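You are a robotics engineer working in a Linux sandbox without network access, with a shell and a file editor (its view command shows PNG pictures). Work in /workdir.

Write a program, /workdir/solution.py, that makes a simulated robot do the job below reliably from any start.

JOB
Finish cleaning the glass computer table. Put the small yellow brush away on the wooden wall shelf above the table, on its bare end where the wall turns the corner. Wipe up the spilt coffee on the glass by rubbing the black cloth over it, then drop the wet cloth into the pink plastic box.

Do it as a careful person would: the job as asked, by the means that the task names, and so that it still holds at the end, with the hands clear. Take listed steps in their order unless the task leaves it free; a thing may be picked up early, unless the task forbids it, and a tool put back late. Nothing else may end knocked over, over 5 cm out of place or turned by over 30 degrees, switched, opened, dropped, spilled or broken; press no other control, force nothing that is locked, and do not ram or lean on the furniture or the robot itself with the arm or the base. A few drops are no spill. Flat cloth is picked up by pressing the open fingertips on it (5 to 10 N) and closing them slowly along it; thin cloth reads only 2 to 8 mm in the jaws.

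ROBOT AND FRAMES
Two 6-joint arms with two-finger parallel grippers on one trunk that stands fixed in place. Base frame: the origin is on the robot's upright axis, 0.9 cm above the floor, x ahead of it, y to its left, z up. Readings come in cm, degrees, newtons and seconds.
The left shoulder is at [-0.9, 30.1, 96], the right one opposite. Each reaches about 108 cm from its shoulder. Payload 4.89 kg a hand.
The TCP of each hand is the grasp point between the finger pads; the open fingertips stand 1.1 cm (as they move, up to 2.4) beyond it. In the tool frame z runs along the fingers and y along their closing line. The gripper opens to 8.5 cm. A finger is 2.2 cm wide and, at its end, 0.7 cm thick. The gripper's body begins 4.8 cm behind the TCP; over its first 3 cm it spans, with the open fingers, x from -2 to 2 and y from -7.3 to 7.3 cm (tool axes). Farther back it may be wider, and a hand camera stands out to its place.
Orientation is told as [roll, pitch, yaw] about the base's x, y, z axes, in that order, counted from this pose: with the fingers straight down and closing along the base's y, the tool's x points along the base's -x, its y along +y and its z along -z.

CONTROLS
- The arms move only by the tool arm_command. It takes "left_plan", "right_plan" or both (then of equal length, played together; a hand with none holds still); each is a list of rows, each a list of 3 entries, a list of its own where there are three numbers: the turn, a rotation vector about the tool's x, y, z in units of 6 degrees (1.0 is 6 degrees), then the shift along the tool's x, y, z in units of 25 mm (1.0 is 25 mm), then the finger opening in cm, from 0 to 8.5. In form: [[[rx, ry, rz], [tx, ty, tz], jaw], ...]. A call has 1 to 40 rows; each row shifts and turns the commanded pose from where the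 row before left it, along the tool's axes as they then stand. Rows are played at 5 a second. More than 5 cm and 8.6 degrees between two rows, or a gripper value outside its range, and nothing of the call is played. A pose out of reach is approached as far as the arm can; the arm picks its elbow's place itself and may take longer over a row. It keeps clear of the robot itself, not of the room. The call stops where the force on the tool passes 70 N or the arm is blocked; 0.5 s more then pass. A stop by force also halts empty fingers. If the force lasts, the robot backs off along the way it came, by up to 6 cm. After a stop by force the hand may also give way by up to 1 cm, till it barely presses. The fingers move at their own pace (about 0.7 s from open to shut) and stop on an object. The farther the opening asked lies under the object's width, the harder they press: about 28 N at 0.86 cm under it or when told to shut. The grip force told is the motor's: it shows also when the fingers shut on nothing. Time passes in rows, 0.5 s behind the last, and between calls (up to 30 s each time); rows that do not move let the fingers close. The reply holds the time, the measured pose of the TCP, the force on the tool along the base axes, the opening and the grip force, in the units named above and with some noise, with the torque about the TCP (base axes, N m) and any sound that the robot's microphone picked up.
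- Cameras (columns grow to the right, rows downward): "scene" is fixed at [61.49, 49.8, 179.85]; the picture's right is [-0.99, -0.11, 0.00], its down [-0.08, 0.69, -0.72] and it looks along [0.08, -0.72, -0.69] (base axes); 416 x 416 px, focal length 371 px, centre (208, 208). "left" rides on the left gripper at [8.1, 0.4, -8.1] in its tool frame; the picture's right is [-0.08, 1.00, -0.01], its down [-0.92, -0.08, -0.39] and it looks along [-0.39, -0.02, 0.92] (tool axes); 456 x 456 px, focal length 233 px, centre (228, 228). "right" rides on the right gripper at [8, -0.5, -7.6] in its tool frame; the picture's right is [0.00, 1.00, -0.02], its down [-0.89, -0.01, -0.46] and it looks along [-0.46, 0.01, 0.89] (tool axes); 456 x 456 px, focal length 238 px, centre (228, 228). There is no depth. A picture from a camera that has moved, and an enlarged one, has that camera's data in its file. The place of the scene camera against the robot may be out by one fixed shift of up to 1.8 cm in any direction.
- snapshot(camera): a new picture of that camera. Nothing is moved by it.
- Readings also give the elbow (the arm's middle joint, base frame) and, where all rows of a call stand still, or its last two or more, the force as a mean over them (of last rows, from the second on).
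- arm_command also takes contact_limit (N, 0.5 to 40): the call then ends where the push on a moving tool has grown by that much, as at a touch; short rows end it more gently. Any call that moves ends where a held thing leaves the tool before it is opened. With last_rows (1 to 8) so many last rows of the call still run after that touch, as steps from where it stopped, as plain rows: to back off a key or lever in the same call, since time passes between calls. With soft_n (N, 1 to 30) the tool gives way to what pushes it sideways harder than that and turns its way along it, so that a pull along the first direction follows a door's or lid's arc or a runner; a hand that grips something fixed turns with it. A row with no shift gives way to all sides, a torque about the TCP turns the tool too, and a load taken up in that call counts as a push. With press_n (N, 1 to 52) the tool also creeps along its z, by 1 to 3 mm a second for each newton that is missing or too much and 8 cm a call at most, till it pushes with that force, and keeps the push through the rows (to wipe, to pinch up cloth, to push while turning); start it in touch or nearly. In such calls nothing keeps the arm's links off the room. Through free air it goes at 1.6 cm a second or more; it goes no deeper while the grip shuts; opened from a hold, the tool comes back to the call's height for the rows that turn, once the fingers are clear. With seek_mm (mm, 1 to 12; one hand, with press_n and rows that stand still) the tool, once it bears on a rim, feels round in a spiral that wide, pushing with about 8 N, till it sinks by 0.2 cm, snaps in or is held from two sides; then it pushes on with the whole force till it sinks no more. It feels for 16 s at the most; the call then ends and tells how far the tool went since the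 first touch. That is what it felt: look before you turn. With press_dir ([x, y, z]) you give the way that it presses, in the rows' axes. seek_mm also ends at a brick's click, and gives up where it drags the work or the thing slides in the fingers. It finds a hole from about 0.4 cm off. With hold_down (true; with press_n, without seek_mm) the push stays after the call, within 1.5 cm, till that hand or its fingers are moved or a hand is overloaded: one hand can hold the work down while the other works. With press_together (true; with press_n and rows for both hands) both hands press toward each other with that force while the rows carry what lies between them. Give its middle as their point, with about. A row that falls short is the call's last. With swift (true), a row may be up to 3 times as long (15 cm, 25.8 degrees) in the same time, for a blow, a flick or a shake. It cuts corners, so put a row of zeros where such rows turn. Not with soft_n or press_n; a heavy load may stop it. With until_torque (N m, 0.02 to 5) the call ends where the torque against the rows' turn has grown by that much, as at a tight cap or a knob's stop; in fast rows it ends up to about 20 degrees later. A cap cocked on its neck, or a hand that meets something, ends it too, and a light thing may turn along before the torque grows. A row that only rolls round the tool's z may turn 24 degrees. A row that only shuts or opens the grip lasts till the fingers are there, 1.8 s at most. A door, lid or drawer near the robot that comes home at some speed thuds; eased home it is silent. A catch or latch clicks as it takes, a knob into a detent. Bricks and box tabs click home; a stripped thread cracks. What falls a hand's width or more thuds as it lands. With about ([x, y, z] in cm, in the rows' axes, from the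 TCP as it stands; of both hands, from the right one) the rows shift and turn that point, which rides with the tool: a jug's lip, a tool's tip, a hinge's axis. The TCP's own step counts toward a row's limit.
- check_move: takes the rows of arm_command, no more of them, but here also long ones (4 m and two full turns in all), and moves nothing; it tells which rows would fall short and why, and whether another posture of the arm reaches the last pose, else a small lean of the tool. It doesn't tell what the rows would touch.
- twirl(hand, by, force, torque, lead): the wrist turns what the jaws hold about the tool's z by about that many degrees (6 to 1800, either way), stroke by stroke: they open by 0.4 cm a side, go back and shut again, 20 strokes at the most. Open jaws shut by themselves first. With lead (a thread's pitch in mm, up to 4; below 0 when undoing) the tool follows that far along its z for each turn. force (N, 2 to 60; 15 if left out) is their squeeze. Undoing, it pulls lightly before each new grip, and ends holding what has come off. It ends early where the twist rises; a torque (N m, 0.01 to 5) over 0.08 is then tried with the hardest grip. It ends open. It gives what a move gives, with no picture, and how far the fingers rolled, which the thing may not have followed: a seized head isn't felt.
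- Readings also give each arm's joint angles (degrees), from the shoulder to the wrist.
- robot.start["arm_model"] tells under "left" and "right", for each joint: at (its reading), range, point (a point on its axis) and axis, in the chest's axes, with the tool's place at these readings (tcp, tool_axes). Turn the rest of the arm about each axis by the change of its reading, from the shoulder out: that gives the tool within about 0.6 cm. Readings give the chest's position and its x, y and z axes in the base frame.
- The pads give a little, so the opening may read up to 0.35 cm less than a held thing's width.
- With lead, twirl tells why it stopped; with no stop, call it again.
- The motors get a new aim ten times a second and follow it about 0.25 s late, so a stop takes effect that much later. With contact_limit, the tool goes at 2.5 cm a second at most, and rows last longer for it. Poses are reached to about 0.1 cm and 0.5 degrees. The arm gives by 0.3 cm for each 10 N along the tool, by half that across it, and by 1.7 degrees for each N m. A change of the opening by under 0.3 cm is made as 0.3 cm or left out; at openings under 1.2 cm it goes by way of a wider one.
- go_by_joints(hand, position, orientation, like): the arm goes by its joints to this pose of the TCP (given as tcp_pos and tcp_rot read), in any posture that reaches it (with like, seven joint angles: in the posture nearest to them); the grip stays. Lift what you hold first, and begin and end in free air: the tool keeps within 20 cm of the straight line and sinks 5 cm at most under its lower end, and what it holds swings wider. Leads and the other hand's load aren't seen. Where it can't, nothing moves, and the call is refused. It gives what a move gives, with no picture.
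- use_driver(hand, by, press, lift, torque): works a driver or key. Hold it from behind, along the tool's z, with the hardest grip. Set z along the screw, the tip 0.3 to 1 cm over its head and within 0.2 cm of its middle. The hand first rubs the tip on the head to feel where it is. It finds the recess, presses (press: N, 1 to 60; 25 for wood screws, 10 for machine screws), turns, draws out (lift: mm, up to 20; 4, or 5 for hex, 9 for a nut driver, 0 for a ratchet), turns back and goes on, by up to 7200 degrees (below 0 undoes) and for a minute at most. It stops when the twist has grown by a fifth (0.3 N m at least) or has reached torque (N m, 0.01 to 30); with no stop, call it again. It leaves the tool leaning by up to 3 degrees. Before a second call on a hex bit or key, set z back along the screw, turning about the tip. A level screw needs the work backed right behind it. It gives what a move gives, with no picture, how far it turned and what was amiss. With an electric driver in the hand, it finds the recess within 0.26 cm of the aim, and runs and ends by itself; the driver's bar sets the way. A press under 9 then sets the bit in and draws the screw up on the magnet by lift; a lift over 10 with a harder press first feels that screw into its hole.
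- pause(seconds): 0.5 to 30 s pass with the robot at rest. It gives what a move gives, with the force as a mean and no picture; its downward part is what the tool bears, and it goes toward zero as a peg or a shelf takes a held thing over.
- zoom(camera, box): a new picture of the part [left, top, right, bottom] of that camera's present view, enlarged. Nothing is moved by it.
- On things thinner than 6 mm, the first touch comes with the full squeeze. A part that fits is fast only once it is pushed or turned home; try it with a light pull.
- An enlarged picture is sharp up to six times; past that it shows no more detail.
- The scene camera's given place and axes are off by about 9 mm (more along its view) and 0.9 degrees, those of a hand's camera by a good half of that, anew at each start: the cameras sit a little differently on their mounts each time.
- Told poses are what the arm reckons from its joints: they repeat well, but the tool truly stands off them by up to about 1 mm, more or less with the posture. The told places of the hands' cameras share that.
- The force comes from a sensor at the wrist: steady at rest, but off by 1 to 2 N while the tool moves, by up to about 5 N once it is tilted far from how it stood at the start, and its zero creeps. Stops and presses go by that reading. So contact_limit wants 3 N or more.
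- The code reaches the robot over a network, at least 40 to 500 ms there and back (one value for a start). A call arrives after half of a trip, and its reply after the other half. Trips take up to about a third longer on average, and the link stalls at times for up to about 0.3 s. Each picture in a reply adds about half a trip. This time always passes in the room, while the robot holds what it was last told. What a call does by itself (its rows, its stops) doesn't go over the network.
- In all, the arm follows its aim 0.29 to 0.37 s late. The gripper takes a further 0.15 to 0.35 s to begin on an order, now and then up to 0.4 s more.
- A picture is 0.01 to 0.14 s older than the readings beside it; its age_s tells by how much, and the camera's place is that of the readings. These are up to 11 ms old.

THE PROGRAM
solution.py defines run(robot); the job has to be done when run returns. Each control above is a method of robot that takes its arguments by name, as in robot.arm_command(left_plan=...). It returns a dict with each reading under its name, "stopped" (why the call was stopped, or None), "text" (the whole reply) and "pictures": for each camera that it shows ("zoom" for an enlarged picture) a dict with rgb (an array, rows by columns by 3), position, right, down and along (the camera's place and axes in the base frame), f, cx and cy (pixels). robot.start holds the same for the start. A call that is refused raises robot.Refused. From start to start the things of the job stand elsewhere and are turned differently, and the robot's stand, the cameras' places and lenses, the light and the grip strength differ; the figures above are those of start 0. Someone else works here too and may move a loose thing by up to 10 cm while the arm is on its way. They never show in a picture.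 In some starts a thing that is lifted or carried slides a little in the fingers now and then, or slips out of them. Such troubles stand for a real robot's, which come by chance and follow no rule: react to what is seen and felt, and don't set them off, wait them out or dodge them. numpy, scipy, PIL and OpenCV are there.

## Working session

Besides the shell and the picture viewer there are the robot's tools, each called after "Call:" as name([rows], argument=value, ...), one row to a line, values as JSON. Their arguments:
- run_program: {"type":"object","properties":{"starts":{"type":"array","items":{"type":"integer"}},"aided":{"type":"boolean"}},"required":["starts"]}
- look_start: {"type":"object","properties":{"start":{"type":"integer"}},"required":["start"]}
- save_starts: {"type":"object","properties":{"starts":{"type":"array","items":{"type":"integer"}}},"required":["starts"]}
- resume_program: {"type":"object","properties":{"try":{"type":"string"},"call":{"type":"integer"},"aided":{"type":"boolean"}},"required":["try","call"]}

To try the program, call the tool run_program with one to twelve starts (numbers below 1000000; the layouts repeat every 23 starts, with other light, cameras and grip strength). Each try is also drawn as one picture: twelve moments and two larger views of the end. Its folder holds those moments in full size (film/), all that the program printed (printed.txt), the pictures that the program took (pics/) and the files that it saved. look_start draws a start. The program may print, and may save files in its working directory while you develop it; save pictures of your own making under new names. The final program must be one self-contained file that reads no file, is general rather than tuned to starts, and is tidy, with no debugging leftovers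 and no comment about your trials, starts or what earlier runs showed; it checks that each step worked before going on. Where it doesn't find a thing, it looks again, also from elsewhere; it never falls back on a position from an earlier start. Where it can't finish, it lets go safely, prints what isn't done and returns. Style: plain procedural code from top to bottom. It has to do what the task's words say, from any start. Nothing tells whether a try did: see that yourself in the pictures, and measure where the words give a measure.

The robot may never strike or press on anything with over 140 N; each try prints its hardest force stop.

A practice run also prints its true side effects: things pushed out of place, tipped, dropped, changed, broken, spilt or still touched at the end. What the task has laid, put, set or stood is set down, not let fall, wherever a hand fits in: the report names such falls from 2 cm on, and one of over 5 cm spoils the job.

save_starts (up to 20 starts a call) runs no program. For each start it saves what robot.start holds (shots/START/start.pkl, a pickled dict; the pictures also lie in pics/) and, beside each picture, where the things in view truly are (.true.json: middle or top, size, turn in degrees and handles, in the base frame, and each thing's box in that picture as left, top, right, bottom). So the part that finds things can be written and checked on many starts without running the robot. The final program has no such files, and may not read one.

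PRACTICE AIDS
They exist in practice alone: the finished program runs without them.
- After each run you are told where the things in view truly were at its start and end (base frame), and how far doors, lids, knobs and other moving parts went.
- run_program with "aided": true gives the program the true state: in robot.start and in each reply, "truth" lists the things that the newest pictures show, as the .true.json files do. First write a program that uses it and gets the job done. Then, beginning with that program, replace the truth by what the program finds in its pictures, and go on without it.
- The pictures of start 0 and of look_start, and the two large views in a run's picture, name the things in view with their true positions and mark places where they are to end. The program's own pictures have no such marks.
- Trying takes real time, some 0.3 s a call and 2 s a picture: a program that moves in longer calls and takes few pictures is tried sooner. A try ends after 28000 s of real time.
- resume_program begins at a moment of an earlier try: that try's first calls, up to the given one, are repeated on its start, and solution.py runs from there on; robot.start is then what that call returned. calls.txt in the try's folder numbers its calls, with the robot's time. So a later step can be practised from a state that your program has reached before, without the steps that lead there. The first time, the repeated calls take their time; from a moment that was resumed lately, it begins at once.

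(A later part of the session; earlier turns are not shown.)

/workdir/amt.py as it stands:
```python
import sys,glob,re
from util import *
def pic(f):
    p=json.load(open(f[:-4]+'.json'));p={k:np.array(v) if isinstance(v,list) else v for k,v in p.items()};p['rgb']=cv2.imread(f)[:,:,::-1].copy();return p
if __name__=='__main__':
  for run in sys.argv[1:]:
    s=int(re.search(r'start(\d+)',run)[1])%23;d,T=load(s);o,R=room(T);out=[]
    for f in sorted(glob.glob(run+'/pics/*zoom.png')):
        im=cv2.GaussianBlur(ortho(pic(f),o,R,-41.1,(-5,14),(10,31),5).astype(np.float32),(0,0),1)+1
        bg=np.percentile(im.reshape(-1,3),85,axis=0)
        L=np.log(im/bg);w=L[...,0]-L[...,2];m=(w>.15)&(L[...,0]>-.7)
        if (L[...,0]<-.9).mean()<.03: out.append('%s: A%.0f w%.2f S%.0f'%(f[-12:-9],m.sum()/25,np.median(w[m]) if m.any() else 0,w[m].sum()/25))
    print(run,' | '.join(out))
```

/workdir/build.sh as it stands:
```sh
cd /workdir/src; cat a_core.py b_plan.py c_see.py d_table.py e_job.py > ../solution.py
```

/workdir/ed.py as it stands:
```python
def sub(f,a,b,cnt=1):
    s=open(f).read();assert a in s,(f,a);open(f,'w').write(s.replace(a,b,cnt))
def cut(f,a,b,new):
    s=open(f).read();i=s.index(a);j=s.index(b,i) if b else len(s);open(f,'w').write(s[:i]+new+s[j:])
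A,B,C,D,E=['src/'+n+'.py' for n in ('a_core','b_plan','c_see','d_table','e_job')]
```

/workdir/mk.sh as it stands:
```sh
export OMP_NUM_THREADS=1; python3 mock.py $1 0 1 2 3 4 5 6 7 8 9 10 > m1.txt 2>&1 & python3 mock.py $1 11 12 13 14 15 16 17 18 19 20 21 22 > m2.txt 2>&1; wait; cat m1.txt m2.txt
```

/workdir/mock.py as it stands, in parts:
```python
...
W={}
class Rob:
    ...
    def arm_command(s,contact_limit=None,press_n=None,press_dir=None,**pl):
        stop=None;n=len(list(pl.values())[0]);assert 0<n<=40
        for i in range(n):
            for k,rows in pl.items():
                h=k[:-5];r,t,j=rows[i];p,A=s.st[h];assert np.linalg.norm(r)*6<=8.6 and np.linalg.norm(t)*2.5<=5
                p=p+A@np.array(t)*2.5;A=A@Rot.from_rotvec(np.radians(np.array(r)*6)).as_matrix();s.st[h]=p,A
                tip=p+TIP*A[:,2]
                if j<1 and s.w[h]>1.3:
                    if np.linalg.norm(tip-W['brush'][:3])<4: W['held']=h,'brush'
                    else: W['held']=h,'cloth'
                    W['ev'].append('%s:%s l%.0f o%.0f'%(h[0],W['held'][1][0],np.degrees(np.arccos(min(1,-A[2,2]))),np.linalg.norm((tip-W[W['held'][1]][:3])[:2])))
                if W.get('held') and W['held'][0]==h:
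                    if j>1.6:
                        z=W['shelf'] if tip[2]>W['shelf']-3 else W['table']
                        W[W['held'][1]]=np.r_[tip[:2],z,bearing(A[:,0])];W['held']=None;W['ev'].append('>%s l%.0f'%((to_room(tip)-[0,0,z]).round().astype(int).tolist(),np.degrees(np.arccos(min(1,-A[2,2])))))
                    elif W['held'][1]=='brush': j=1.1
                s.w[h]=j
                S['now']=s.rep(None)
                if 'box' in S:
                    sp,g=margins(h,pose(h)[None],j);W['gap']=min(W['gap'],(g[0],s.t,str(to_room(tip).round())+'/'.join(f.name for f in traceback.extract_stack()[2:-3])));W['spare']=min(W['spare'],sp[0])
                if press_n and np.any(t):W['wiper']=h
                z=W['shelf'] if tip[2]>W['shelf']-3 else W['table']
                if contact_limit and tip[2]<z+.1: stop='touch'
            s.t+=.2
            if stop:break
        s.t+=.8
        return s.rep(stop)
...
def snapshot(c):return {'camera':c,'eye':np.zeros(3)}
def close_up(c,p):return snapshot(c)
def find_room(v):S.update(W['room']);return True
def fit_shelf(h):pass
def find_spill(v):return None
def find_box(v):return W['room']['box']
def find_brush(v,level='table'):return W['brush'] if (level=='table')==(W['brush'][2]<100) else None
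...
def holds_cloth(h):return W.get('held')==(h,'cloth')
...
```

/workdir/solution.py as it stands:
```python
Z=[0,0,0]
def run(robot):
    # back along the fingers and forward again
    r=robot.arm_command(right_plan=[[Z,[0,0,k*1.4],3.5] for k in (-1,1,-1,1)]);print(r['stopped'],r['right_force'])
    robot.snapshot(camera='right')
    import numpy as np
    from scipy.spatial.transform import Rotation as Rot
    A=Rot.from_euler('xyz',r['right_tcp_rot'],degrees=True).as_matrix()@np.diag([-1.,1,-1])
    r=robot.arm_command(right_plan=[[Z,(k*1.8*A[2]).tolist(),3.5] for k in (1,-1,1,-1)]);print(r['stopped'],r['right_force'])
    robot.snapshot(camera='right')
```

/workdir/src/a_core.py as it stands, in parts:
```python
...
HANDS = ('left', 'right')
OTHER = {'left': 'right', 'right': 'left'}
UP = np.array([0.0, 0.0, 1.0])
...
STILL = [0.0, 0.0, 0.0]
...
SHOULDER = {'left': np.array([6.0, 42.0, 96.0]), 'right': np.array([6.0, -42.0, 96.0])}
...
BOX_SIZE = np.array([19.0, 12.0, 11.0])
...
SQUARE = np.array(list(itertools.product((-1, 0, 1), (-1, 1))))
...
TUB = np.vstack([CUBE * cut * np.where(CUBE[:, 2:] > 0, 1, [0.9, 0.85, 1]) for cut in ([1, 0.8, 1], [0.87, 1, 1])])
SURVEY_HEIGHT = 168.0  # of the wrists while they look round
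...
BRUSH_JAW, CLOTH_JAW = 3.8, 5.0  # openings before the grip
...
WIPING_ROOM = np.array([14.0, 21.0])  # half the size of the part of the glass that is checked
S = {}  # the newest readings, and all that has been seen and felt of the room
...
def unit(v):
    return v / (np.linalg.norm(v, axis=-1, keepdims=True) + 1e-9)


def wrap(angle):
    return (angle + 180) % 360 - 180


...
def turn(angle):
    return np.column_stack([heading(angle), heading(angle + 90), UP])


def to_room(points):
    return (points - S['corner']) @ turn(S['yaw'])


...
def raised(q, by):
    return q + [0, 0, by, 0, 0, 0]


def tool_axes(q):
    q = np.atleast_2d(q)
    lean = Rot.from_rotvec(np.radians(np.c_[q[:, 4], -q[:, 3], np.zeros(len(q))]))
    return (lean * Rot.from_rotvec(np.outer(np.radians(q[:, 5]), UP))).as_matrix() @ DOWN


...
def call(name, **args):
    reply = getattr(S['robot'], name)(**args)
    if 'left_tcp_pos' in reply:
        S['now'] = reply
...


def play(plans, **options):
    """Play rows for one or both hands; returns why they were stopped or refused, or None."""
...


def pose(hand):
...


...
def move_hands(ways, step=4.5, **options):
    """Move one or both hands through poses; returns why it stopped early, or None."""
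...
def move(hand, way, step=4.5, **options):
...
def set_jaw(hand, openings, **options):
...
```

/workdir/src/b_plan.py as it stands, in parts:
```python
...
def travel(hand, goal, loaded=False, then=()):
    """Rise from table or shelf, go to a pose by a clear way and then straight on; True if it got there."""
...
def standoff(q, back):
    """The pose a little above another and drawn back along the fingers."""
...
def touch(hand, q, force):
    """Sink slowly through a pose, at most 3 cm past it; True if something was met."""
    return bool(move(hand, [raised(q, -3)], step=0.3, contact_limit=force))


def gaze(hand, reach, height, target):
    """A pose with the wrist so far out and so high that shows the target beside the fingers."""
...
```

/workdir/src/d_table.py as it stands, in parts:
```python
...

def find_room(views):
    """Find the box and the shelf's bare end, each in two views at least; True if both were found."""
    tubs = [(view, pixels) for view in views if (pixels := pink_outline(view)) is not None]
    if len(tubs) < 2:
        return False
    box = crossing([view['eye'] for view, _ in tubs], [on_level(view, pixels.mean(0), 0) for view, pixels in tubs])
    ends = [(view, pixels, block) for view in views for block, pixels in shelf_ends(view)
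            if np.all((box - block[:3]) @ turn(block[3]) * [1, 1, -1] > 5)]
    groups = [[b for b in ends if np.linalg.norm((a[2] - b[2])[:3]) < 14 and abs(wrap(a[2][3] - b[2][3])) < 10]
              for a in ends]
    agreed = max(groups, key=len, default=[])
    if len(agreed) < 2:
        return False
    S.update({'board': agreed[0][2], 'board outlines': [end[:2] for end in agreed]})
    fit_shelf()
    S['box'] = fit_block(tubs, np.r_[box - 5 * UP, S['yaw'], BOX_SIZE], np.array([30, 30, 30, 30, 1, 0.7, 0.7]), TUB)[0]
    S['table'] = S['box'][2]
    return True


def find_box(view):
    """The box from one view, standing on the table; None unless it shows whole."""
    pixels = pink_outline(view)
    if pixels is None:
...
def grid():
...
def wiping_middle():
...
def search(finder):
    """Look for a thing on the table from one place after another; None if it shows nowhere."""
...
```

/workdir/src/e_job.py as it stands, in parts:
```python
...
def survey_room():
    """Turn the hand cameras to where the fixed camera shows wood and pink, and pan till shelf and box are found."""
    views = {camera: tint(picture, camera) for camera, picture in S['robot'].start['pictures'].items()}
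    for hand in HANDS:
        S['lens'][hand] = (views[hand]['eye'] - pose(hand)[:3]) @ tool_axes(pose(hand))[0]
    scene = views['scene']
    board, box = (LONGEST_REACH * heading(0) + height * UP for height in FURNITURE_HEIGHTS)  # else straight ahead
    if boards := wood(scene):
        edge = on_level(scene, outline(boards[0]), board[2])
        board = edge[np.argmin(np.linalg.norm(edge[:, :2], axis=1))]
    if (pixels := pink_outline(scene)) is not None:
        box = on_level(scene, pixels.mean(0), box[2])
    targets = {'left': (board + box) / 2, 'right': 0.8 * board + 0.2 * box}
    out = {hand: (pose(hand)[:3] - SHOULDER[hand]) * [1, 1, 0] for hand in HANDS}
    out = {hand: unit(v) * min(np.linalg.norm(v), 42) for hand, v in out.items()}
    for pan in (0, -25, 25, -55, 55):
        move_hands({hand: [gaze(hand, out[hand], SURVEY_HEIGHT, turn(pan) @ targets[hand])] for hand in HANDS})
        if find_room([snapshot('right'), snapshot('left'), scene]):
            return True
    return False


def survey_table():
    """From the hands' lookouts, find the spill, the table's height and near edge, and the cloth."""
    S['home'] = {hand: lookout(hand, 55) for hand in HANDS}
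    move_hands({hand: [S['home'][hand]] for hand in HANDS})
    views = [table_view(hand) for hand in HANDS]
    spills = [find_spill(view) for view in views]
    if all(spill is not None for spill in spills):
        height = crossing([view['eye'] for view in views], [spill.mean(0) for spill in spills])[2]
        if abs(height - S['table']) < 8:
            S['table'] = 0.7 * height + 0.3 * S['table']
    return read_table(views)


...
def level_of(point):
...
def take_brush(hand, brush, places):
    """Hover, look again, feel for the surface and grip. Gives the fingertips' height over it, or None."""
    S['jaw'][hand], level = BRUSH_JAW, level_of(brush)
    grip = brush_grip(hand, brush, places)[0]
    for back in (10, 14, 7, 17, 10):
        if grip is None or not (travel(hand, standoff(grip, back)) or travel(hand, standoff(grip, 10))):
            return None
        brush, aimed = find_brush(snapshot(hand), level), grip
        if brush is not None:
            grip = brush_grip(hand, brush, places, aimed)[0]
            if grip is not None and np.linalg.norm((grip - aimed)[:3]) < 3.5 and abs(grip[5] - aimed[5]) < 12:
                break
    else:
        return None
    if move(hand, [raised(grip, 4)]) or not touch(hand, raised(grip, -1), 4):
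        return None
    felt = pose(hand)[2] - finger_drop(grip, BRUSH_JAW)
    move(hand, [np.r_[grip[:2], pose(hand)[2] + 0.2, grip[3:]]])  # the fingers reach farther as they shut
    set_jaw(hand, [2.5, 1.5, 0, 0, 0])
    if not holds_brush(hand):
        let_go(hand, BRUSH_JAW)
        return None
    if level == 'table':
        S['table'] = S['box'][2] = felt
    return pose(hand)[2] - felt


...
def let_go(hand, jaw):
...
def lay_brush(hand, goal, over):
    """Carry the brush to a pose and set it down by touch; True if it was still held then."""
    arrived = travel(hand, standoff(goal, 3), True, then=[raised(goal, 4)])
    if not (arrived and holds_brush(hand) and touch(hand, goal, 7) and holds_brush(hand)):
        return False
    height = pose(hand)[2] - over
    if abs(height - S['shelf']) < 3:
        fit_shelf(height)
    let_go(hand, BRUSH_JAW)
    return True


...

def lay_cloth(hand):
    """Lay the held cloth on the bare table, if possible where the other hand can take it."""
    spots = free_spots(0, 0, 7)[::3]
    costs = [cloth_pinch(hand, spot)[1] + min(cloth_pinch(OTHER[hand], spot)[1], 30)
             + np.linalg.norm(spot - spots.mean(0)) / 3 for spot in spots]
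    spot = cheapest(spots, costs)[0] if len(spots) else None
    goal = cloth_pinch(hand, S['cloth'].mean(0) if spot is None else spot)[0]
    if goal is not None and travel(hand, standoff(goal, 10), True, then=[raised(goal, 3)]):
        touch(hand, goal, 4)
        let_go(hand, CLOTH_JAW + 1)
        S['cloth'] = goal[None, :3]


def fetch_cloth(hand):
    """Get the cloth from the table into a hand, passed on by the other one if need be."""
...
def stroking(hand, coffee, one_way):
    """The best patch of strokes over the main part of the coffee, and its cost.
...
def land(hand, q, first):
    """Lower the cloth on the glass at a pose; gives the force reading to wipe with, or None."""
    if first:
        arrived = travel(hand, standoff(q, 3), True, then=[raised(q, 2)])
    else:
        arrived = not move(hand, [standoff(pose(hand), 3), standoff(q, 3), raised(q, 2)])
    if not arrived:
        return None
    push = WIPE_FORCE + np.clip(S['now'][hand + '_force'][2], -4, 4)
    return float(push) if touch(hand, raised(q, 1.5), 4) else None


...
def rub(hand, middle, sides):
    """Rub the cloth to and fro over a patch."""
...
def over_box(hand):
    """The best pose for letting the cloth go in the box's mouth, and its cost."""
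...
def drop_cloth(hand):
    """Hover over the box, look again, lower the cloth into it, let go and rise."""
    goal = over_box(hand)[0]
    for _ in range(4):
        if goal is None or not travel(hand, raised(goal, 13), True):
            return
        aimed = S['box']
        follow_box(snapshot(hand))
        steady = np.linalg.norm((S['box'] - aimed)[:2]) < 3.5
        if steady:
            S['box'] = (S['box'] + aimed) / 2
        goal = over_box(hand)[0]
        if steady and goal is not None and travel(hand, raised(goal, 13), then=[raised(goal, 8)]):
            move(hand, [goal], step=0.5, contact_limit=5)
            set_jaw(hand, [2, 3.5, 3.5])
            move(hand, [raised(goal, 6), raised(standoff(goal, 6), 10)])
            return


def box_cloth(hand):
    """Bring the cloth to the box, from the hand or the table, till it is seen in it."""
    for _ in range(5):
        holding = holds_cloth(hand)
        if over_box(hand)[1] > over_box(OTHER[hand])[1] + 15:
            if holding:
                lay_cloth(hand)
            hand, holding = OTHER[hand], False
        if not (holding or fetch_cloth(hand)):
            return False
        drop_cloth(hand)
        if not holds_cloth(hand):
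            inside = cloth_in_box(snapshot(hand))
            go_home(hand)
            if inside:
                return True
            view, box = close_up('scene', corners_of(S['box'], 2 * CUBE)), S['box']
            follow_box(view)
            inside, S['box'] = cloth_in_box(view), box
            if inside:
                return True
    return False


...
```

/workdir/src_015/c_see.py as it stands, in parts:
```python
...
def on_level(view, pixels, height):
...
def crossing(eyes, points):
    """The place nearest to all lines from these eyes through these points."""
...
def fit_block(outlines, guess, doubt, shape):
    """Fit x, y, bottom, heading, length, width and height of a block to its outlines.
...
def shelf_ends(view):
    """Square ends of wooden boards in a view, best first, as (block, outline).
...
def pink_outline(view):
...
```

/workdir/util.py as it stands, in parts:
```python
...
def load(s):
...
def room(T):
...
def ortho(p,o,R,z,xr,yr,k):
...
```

View /workdir/pics/m.png

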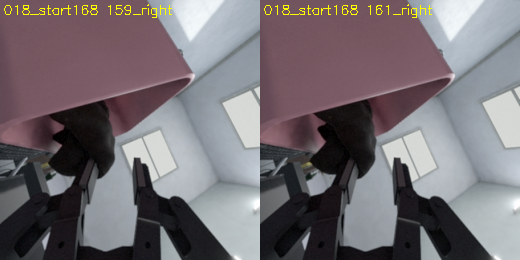

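```bash
cd /workdir && cat > fix3.py <<'EOF'
from ed import *
# shelf: both hands, re-aimed
cut(D,"def find_room","def find_box",'''def find_room(views):
    """Find the box and the shelf's bare end, each in two views at least. Gives the cameras used for the shelf."""
    tubs = [(view, pixels) for view in views if (pixels := pink_outline(view)) is not None]
    if len(tubs) < 2:
        return set()
    box = crossing([view['eye'] for view, _ in tubs], [on_level(view, pixels.mean(0), 0) for view, pixels in tubs])
    ends = [(view, pixels, block) for view in views for block, pixels in shelf_ends(view)
            if np.all((box - block[:3]) @ turn(block[3]) * [1, 1, -1] > 5)]
    groups = [{b[0]['camera']: b for b in ends[::-1]
               if np.linalg.norm((a[2] - b[2])[:3]) < 14 and abs(wrap(a[2][3] - b[2][3])) < 10} for a in ends]
    agreed = max(groups, key=len, default={})
    if len(agreed) < 2:
        return set()
    if len(agreed) == 3:
        del agreed['scene']  # things on the shelf may hide a part of its end from there
    S.update({'board': list(agreed.values())[-1][2], 'board outlines': [end[:2] for end in agreed.values()]})
    fit_shelf()
    S['box'] = fit_block(tubs, np.r_[box - 5 * UP, S['yaw'], BOX_SIZE], np.array([30, 30, 30, 30, 1, 0.7, 0.7]), TUB)[0]
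    S['table'] = S['box'][2]
    return set(agreed)


''')
cut(E,"    targets = {'left'","def survey_table",'''    out = {hand: (pose(hand)[:3] - SHOULDER[hand]) * [1, 1, 0] for hand in HANDS}
    out = {hand: unit(v) * min(np.linalg.norm(v), 42) for hand, v in out.items()}
    pans, found = [0, -25, 25, -55, 55], False
    while pans:
        targets, pan = {'left': (board + box) / 2, 'right': 0.78 * board + 0.22 * box}, turn(pans.pop(0))
        move_hands({hand: [gaze(hand, out[hand], SURVEY_HEIGHT, pan @ targets[hand])] for hand in HANDS})
        cameras = find_room([snapshot('right'), snapshot('left'), scene])
        if cameras == set(HANDS):
            return True
        if cameras and not found:  # aim better, so that both hands see the shelf's end
            board, box, pans, found = S['board'][:3], S['box'][:3], [0, -5, 5], True
    return found


''')
sub(B,'''at most 3 cm past it; True if something was met."""
    return bool(move(hand, [raised(q, -3)]''','''at most 6.5 cm past it; True if something was met."""
    return bool(move(hand, [raised(q, -6.5)]''')
sub(E,"not touch(hand, raised(grip, -1), 4)","not touch(hand, grip, 4)")
sub(E,"touch(hand, raised(q, 1.5), 4)","touch(hand, q, 4)")
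sub(E,"True, then=[raised(goal, 4)])","True, then=[raised(goal, 5)])")
sub(E,"    if abs(height - S['shelf']) < 3:\n","    if level_of(goal) == 'shelf' and height < S['shelf'] + 3:\n")
# cloth: roll it off, and check
sub(E,"def lay_cloth(hand):",'''def roll_off(hand):
    """Roll the open hand both ways, so that cloth which clings to a finger falls off."""
    ways = [1] * 4 + [0] + [-1] * 8 + [0] + [1] * 4
    play({hand: [[[0.0, 0.0, 3.3 * way], STILL, S['jaw'][hand]] for way in ways]})


def lay_cloth(hand):''')
sub(E,"        let_go(hand, CLOTH_JAW + 1)\n","        let_go(hand, CLOTH_JAW + 1)\n        roll_off(hand)\n")
sub(E,'''            move(hand, [raised(goal, 6), raised(standoff(goal, 6), 10)])
''','''            move(hand, [raised(pose(hand), 2.5)])
            roll_off(hand)
            move(hand, [raised(goal, 9), raised(standoff(goal, 6), 10)])
            set_jaw(hand, [1.5, 0, 0])  # catches the cloth if it still hangs there
''')
cut(E,"def box_cloth","        if not (holding or fetch_cloth(hand)):\n            return False",'''def box_cloth(hand):
    """Bring the cloth to the box, from the hand or the table, till it is seen in it."""
    for again in range(5):
        holding, passing = holds_cloth(hand), over_box(hand)[1] > over_box(OTHER[hand])[1] + 15
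        if holding and (passing or again):  # for the other hand, or for a fresh pinch
            lay_cloth(hand)
            holding = False
        hand = OTHER[hand] if passing else hand
''')
sub('mock.py',"S.update(W['room']);return True","S.update(W['room']);return set(HANDS)")
sub('mock.py',"if j<1 and s.w[h]>1.3:","if j<1 and s.w[h]>1.3 and tip[2]<W['table']+3:")
sub('mock.py',"W['spare']=min(W['spare'],sp[0])","W['spare']=min(W['spare'],g[0]) if abs(r[2])>3 else W['spare']")
EOF
python3 fix3.py && sh build.sh && awk 'length>120{print FNR": "length}' solution.py; sh mk.sh | awk '{print $1,substr($4,1,6),$0~/sp/?gensub(/.* (sp[-0-9.]*) .*/,"\\1",1):$0}' | tr '\n' ';'; python3 t22.py | cut -c1-70
```

```text
Traceback call Traceback (most recent call last):;File 68,   File "/workdir/mock.py", line 68, in <module>;t0=time.time();rb=Rob(d);run(rb)      t0=time.time();rb=Rob(d);run(rb);~~~^^^^                               ~~~^^^^;File 1211,   File "<string>", line 1211, in run;File 1169,   File "<string>", line 1169, in box_cloth;File 1153,   File "<string>", line 1153, in drop_cloth;File 946,   File "<string>", line 946, in roll_off;File 114,   File "<string>", line 114, in play;File 105,   File "<string>", line 105, in call;File 16,   File "/workdir/mock.py", line 16, in arm_command;h=k[:-5];r,t,j=rows[i];p,A=s.st[h];assert np.lin     h=k[:-5];r,t,j=rows[i];p,A=s.st[h];assert np.linalg.norm(r)*6<=8.6 and np.linalg.norm(t)*2.5<=5;^^^^^^^^^^^^^^^^^^^^^^^^^^^^^^^^^^^^^^^^^^^^^^^^^^^^^                                                ^^^^^^^^^^^^^^^^^^^^^^^^^^^^^^^^^^^^^^^^^^^^^^^^^^^^^;AssertionError  AssertionError;Traceback call Traceback (most recent call last):;File 68,   File "/workdir/mock.py", line 68, in <module>;t0=time.time();rb=Rob(d);run(rb)      t0=time.time();rb=Rob(d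);run(rb);~~~^^^^                               ~~~^^^^;File 1211,   File "<string>", line 1211, in run;File 1169,   File "<string>", line 1169, in box_cloth;File 1153,   File "<string>", line 1153, in drop_cloth;File 946,   File "<string>", line 946, in roll_off;File 114,   File "<string>", line 114, in play;File 105,   File "<string>", line 105, in call;File 16,   File "/workdir/mock.py", line 16, in arm_command;h=k[:-5];r,t,j=rows[i];p,A=s.st[h];assert np.lin     h=k[:-5];r,t,j=rows[i];p,A=s.st[h];assert np.linalg.norm(r)*6<=8.6 and np.linalg.norm(t)*2.5<=5;^^^^^^^^^^^^^^^^^^^^^^^^^^^^^^^^^^^^^^^^^^^^^^^^^^^^^                                                ^^^^^^^^^^^^^^^^^^^^^^^^^^^^^^^^^^^^^^^^^^^^^^^^^^^^^;AssertionError  AssertionError;161 {'left', 'scene'} ['scene', 'left'] dz 0.6 dtab -0.1 corner [-15.9
162 {'right', 'left'} ['left', 'right'] dz -1.0 dtab -1.6 corner [-14.
163 {'right', 'left'} ['left', 'right'] dz -0.5 dtab -1.1 corner [-14.
164 {'right', 'left'} ['left', 'right'] dz 0.0 dtab -2.3 corner [-15.5
165 {'right', 'left'} ['left', 'right'] dz -1.3 dtab 0.9 corner [-14.5
166 {'right', 'left'} ['left', 'right'] dz -0.5 dtab 2.0 corner [-13.9
167 {'right', 'left'} ['left', 'right'] dz -1.1 dtab -1.5 corner [-14.
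168 {'right', 'left'} ['left', 'right'] dz -1.2 dtab -0.5 corner [-13.
169 {'right', 'left'} ['left', 'right'] dz -0.2 dtab -0.5 corner [-15.
170 {'right', 'scene'} ['scene', 'right'] dz 5.0 dtab -0.1 corner [-19
171 {'right', 'left'} ['left', 'right'] dz -0.6 dtab -0.5 corner [-14.
172 {'right', 'left'} ['left', 'right'] dz 1.1 dtab 0.5 corner [-14.9 
```

```bash
cd /workdir && cat > fin.py <<'EOF'
# last look at the wiped glass of each try of a run
import sys,glob,re,json,cv2,numpy as np,util
ims=[]
for d in sorted(glob.glob('runs/%s_start*'%sys.argv[1])):
    Z=sorted(glob.glob(d+'/pics/*zoom.png'));F=sorted(glob.glob(d+'/pics/*.png'))
    cam=lambda f:f.split('_')[-1][:-4]
    ok=[f for f in Z if F.index(f)+2<len(F) and cam(F[F.index(f)+1])==cam(F[F.index(f)+2])!=cam(F[F.index(f)-1]) and cam(F[F.index(f)-1])!='scene']
    if not ok: continue
    im=cv2.resize(cv2.imread(ok[-1]),(300,300),interpolation=cv2.INTER_AREA);im=(255*(im/255.)**.7).astype('uint8')
    cv2.putText(im,d[9:],(3,14),0,.45,(0,255,255));ims.append(im)
cv2.imwrite('pics/m.png',util.grid(ims,4))
EOF
rm pics/m.png; python3 fin.py 016
```

```text
(no output)
```

View /workdir/pics/m.png

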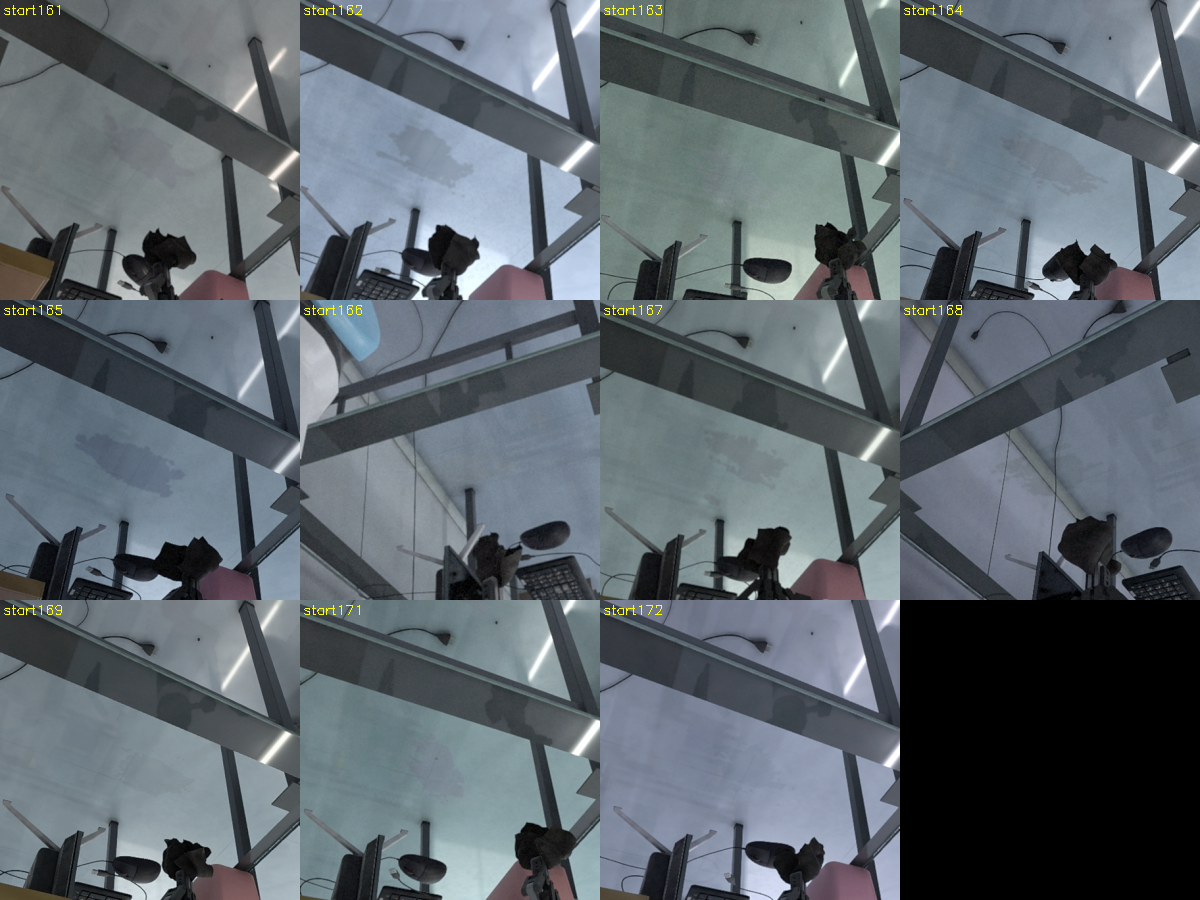

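```bash
cd /workdir && python3 - <<'EOF'
from ed import sub
sub('mock.py',"np.linalg.norm(r)*6<=8.6 and","np.linalg.norm(r)*6<=(8.6 if np.any(t) or np.any(r[:2]) else 24) and")
EOF
sh mk.sh | sed -E 's/^([0-9]+) .*gap([-0-9.]+)@.* sp([-0-9.]+) \|.*/\1 \2 roll\3/' | tr '\n' ';' | cut -c1-900
cat > t26.py <<'EOF'
import sys,glob,re
from amt import pic
from util import *
ims=[]
for s in (165,163):
    d,T=load(s%23);o,R=room(T);Z=sorted(glob.glob('runs/016_start%d/pics/*zoom.png'%s))[-7:]
    for f in Z:
        im=ortho(pic(f),o,R,-41.1,(-5,15),(10,42),8).astype(np.float32);bg=np.median(im.reshape(-1,3),0)
        ims.append(np.clip(150+400*(im/bg-1),0,255).astype('uint8')[...,::-1].copy())
cv2.imwrite('pics/m.png',grid(ims,7))
EOF
rm pics/m.png; python3 t26.py
```

```text
0 2.7 roll3.3;1 2.4 roll2.8;2 2.6 roll3.1;3 2.5 roll2.9;4 3.1 roll3.5;5 2.1 roll3.2;6 2.8 roll3.2;7 2.4 roll3.3;8 3.0 roll3.4;9 2.4 roll2.8;10 2.5 roll2.7;11 2.8 roll3.2;12 2.9 roll3.4;13 2.4 roll2.8;14 2.3 roll3.6;15 2.7 roll3.5;16 2.7 roll2.8;17 2.3 roll2.8;18 3.0 roll3.4;19 2.8 roll3.3;20 2.7 roll3.1;21 2.3 roll2.7;22 2.4 roll2.8;
```

View /workdir/pics/m.png

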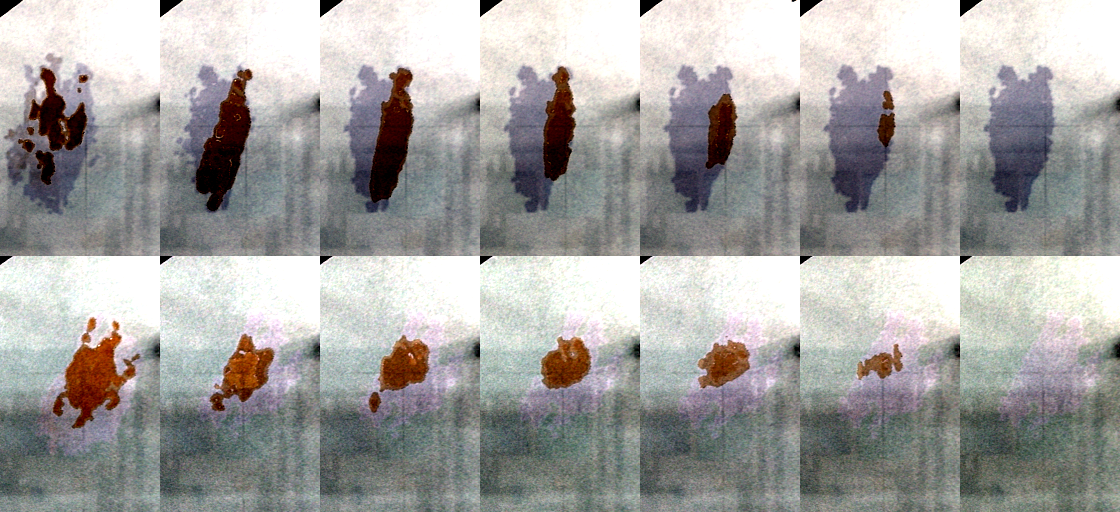

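```bash
cd /workdir && tail -16 runs/016_start165/calls.txt | head -7 | tr '\n' ';'; sh build.sh; cat >> solution.py <<'EOF'

def run(robot):
    S.update(robot=robot, now=robot.start, grey={}, lens={}, plain={}, jaw={'left':0,'right':3.8})
    o=np.array([77.5,-30.6,115.2]);R=turn(6.0)
    S.update(yaw=6.0,corner=(o+R@[-15,13,0])*[1,1,0],shelf=o[2],table=74.1,depth=27.5,box=np.array([100.3,27.3,74.1,6,20,12,11.5]),edge=2.3)
    g=grid();S['spill']=g[np.linalg.norm(g-(o+R@[4.5,20.5,-41.1]),axis=-1)<5]
    for h in HANDS: S['lens'][h]=(snapshot(h)['eye']-pose(h)[:3])@tool_axes(pose(h))[0]
    aside=pose('left');look=lambda:close_up('right', wiping_middle() + SQUARE * WIPING_ROOM @ turn(S['yaw']).T[:2])
    look()
    for i in range(2):
        rub('left',*stroking('left',g[np.linalg.norm(to_room(g)[...,:2]-[18,18],axis=-1)<3],False)[0])
        travel('left',aside,True);look()
    for i in range(2):
        call('pause',seconds=30);call('pause',seconds=30);look()
EOF
```

```text
130 367.6 s arm_command;131 375.7 s arm_command;132 378.4 s arm_command;133 378.7 s snapshot;134 379.1 s zoom;135 379.6 s snapshot;136 380.0 s snapshot;
```

Call:
resume_program(try="016_start165", call=132)

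```text
start 165: the program ran to its end; ended at 573 s after 28 calls; force stops 0; side effects: black cloth is still touched; picture: runs/019_start165/film.png
truly, at the start (base frame, cm): small yellow brush middle [87.6, 15.5, 74.7], turned 5.0 degrees; wooden wall shelf top [77.5, -30.6, 115.2], turned -174.0 degrees; black cleaning cloth middle [81.0, 6.4, 74.1], its own corners [[86.8, 14.6, 74.3], [72.6, 11.7, 74.1], [74.7, -1.4, 74.3], [88.0, -0.6, 74.1]], 100% lying open; pink plastic box middle [100.3, 27.3, 79.9], turned -84.0 degrees
truly, at the end (base frame, cm): small yellow brush middle [77.2, -32.7, 115.8], turned -55.0 degrees; wooden wall shelf top [77.5, -30.6, 115.2], turned -174.0 degrees; black cleaning cloth middle [81.9, 8.5, 85.2], its own corners [[83.7, 10.0, 80.5], [77.5, 6.1, 84.0], [77.2, 8.0, 83.9], [84.8, 5.7, 80.1]], 24% lying open; pink plastic box middle [100.3, 27.3, 79.9], turned -84.0 degrees; right mouse button middle [100.6, 5.7, 76.2], turned to -0.0 degrees (shut 0.0, open 2.0); black computer mouse middle [101.1, 8.4, 75.8], turned -167.0 degrees; mouse scroll wheel middle [101.7, 5.7, 76.1], turned to 0.0 degrees (shut 0.0, open 360.0); left mouse button middle [102.8, 6.2, 76.2], turned to -0.0 degrees (shut 0.0, open 2.0); keyboard usb plug middle [108.4, 2.4, 74.4], turned 172.0 degrees; number pad enter key middle [113.1, 9.5, 75.4], slid to -0.0 (shut 0.0, open 0.2); number pad plus key middle [113.5, 5.8, 75.4], slid to -0.0 (shut 0.0, open 0.2); number pad minus key middle [113.9, 2.9, 75.4], slid to -0.0 (shut 0.0, open 0.2); number pad point key middle [114.9, 10.7, 75.4], slid to -0.0 (shut 0.0, open 0.2); number pad three key middle [115.1, 8.8, 75.4], slid to -0.0 (shut 0.0, open 0.2); number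 pad six key middle [115.3, 6.9, 75.4], slid to -0.0 (shut 0.0, open 0.2); number pad nine key middle [115.5, 5.0, 75.4], slid to -0.0 (shut 0.0, open 0.2)
truly, parts that move: right mouse button turns from 0 (shut) to 2 (open) degrees: -0 at the start, -0 to -0 on the way, -0 at the end; left mouse button turns from 0 (shut) to 2 (open) degrees: -0 at the start, -0 to -0 on the way, -0 at the end; number pad enter key slides from 0 (shut) to 2 (open) mm: -0 at the start, -0 to -0 on the way, -0 at the end; number pad plus key slides from 0 (shut) to 2 (open) mm: -0 at the start, -0 to -0 on the way, -0 at the end; number pad point key slides from 0 (shut) to 2 (open) mm: -0 at the start, -0 to -0 on the way, -0 at the end; number pad three key slides from 0 (shut) to 2 (open) mm: -0 at the start, -0 to -0 on the way, -0 at the end; number pad minus key slides from 0 (shut) to 2 (open) mm: -0 at the start, -0 to -0 on the way, -0 at the end; number pad six key slides from 0 (shut) to 2 (open) mm: -0 at the start, -0 to -0 on the way, -0 at the end
```

```bash
cd /workdir && sh build.sh && sed -i "s/for s in (165,163)/for s in (165,)/; s/016_start/019_start/" t26.py && rm pics/m.png; python3 t26.py
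```

```text
(no output)
```

View /workdir/pics/m.png

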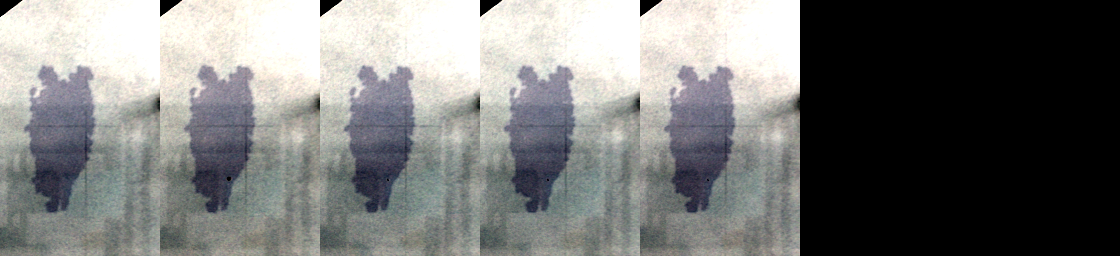

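```bash
cd /workdir && cat > t27.py <<'EOF'
import sys,glob,re
from amt import pic
from util import *
ims=[]
for r in sorted(glob.glob('runs/00[1-9]_*')+glob.glob('runs/01[01]_*')):
    s=int(re.search(r'start(\d+)',r)[1]);d,T=load(s%23);o,R=room(T);Z=sorted(glob.glob(r+'/pics/*zoom.png'))
    print(r,len(Z),end='; ')
    if len(Z)<4: continue
    for i in np.linspace(0,len(Z)-1,7).round().astype(int):
        im=ortho(pic(Z[i]),o,R,-41.1,(-5,15),(10,42),5).astype(np.float32);bg=np.percentile(im.reshape(-1,3),65,axis=0)+1
        im=np.clip(150+400*(im/bg-1),0,255).astype('uint8')[...,::-1].copy();cv2.putText(im,r[5:8]+' %d'%i,(2,12),0,.4,(0,0,255));ims.append(im)
cv2.imwrite('pics/m.png',grid(ims,14))
EOF
rm pics/m.png; python3 t27.py
```

```text
runs/003_start0 6; runs/004_start0 7; runs/005_start1 6; runs/005_start13 5; runs/005_start18 4; runs/005_start3 6; runs/006_start1 5; runs/006_start13 5; runs/006_start18 5; runs/006_start3 5; runs/007_start1 5; runs/007_start12 5; runs/007_start13 5; runs/007_start18 5; runs/007_start3 5; runs/007_start8 5; runs/008_start1 7; runs/008_start12 7; runs/008_start13 6; runs/008_start18 7; runs/008_start3 5; runs/008_start8 7; runs/009_start1 6; runs/009_start12 9; runs/009_start13 6; runs/009_start18 6; runs/009_start3 10; runs/009_start8 5; runs/010_start1 14; runs/010_start12 13; runs/010_start13 12; runs/010_start19 8; runs/010_start3 7; runs/010_start8 7; runs/011_start46 2; runs/011_start48 2; runs/011_start50 2; runs/011_start51 2; runs/011_start53 2; runs/011_start59 2; runs/011_start60 2; runs/011_start62 2; runs/011_start63 2; runs/011_start64 2; runs/011_start65 2; runs/011_start68 2; 
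```

View /workdir/pics/m.png

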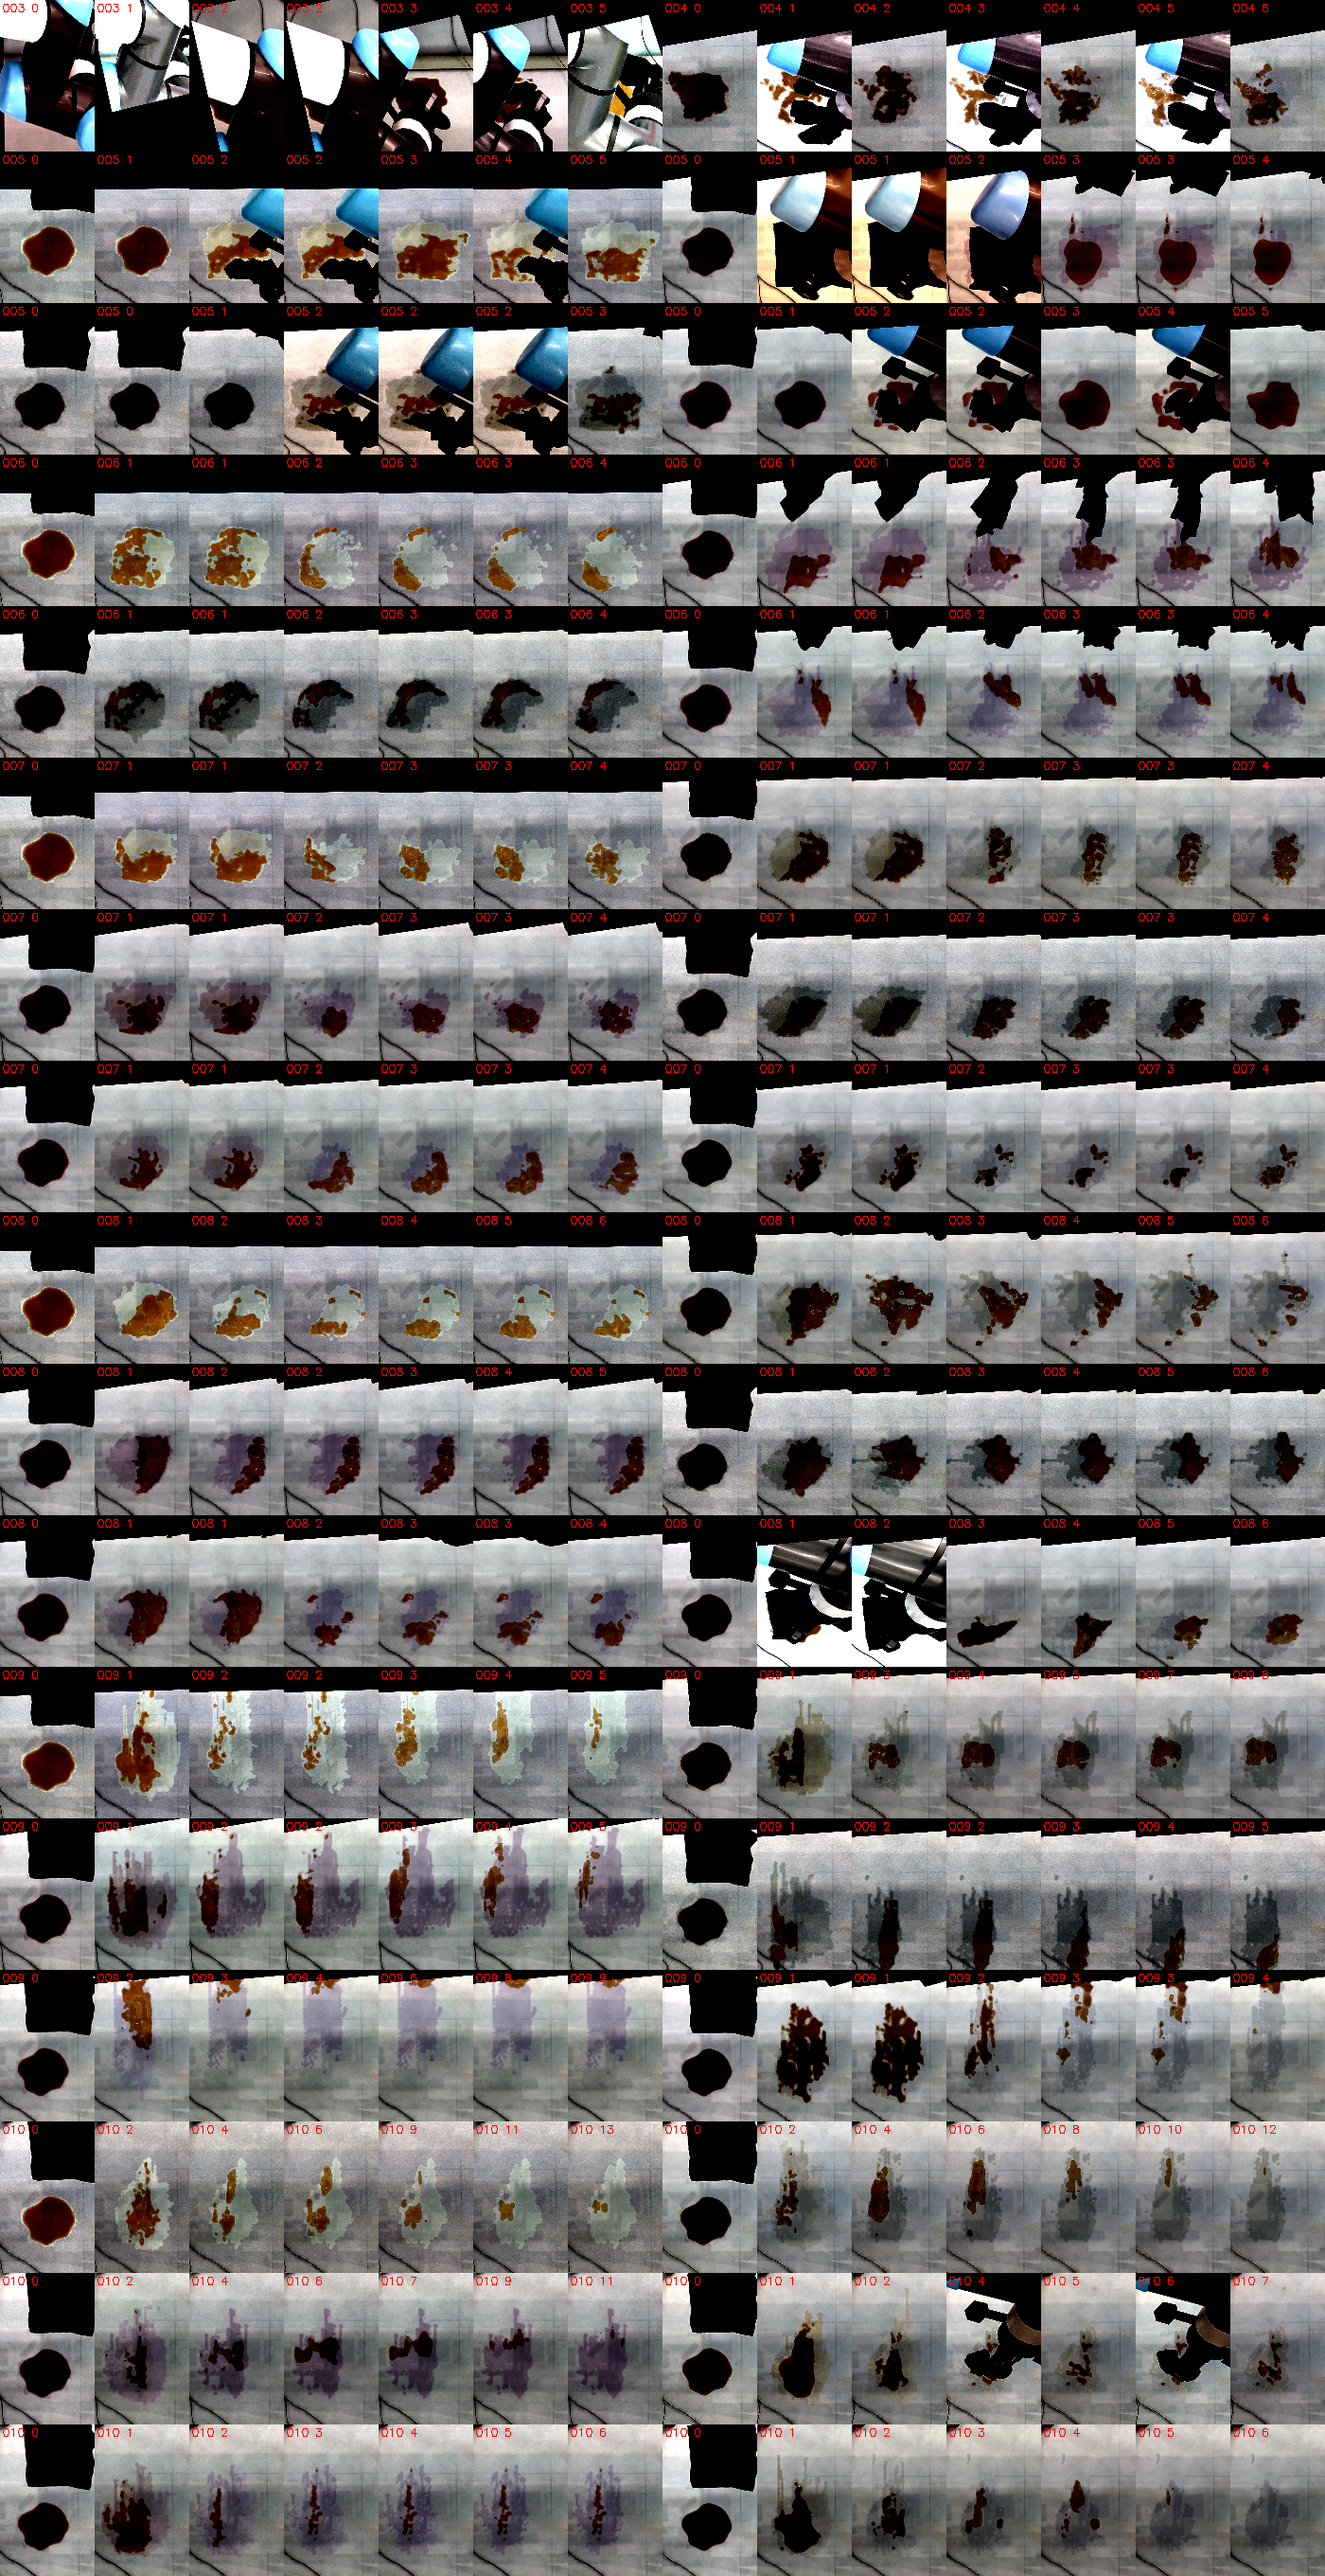

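```bash
cd /workdir && sh build.sh && grep -c "^def run" solution.py && tail -25 solution.py
```

```text
1
            lay_cloth(hand)
        go_home(hand)


def run(robot):
    S.clear()
    S.update(robot=robot, now=robot.start, grey={}, lens={}, plain={}, jaw={hand: 8.5 for hand in HANDS})
    if not (survey_room() and survey_table()):
        print('Nothing is done: the shelf, the box or the spill was not found.')
        return

    shelved = put_brush_away()
    clear_hands()
    if not shelved:
        print('Not done: the brush is not on the shelf, the coffee is not wiped up, the cloth is not in the box.')
        return

    read_table([table_view(hand) for hand in HANDS])
    clean, hand = wipe(wiping_hand())
    if not clean:
        print('Not done: coffee may be left on the glass.')

    if not box_cloth(hand):  # the box is the safe place for the wet cloth in any case
        print('Not done: the cloth was not seen in the box.')
    clear_hands()
```

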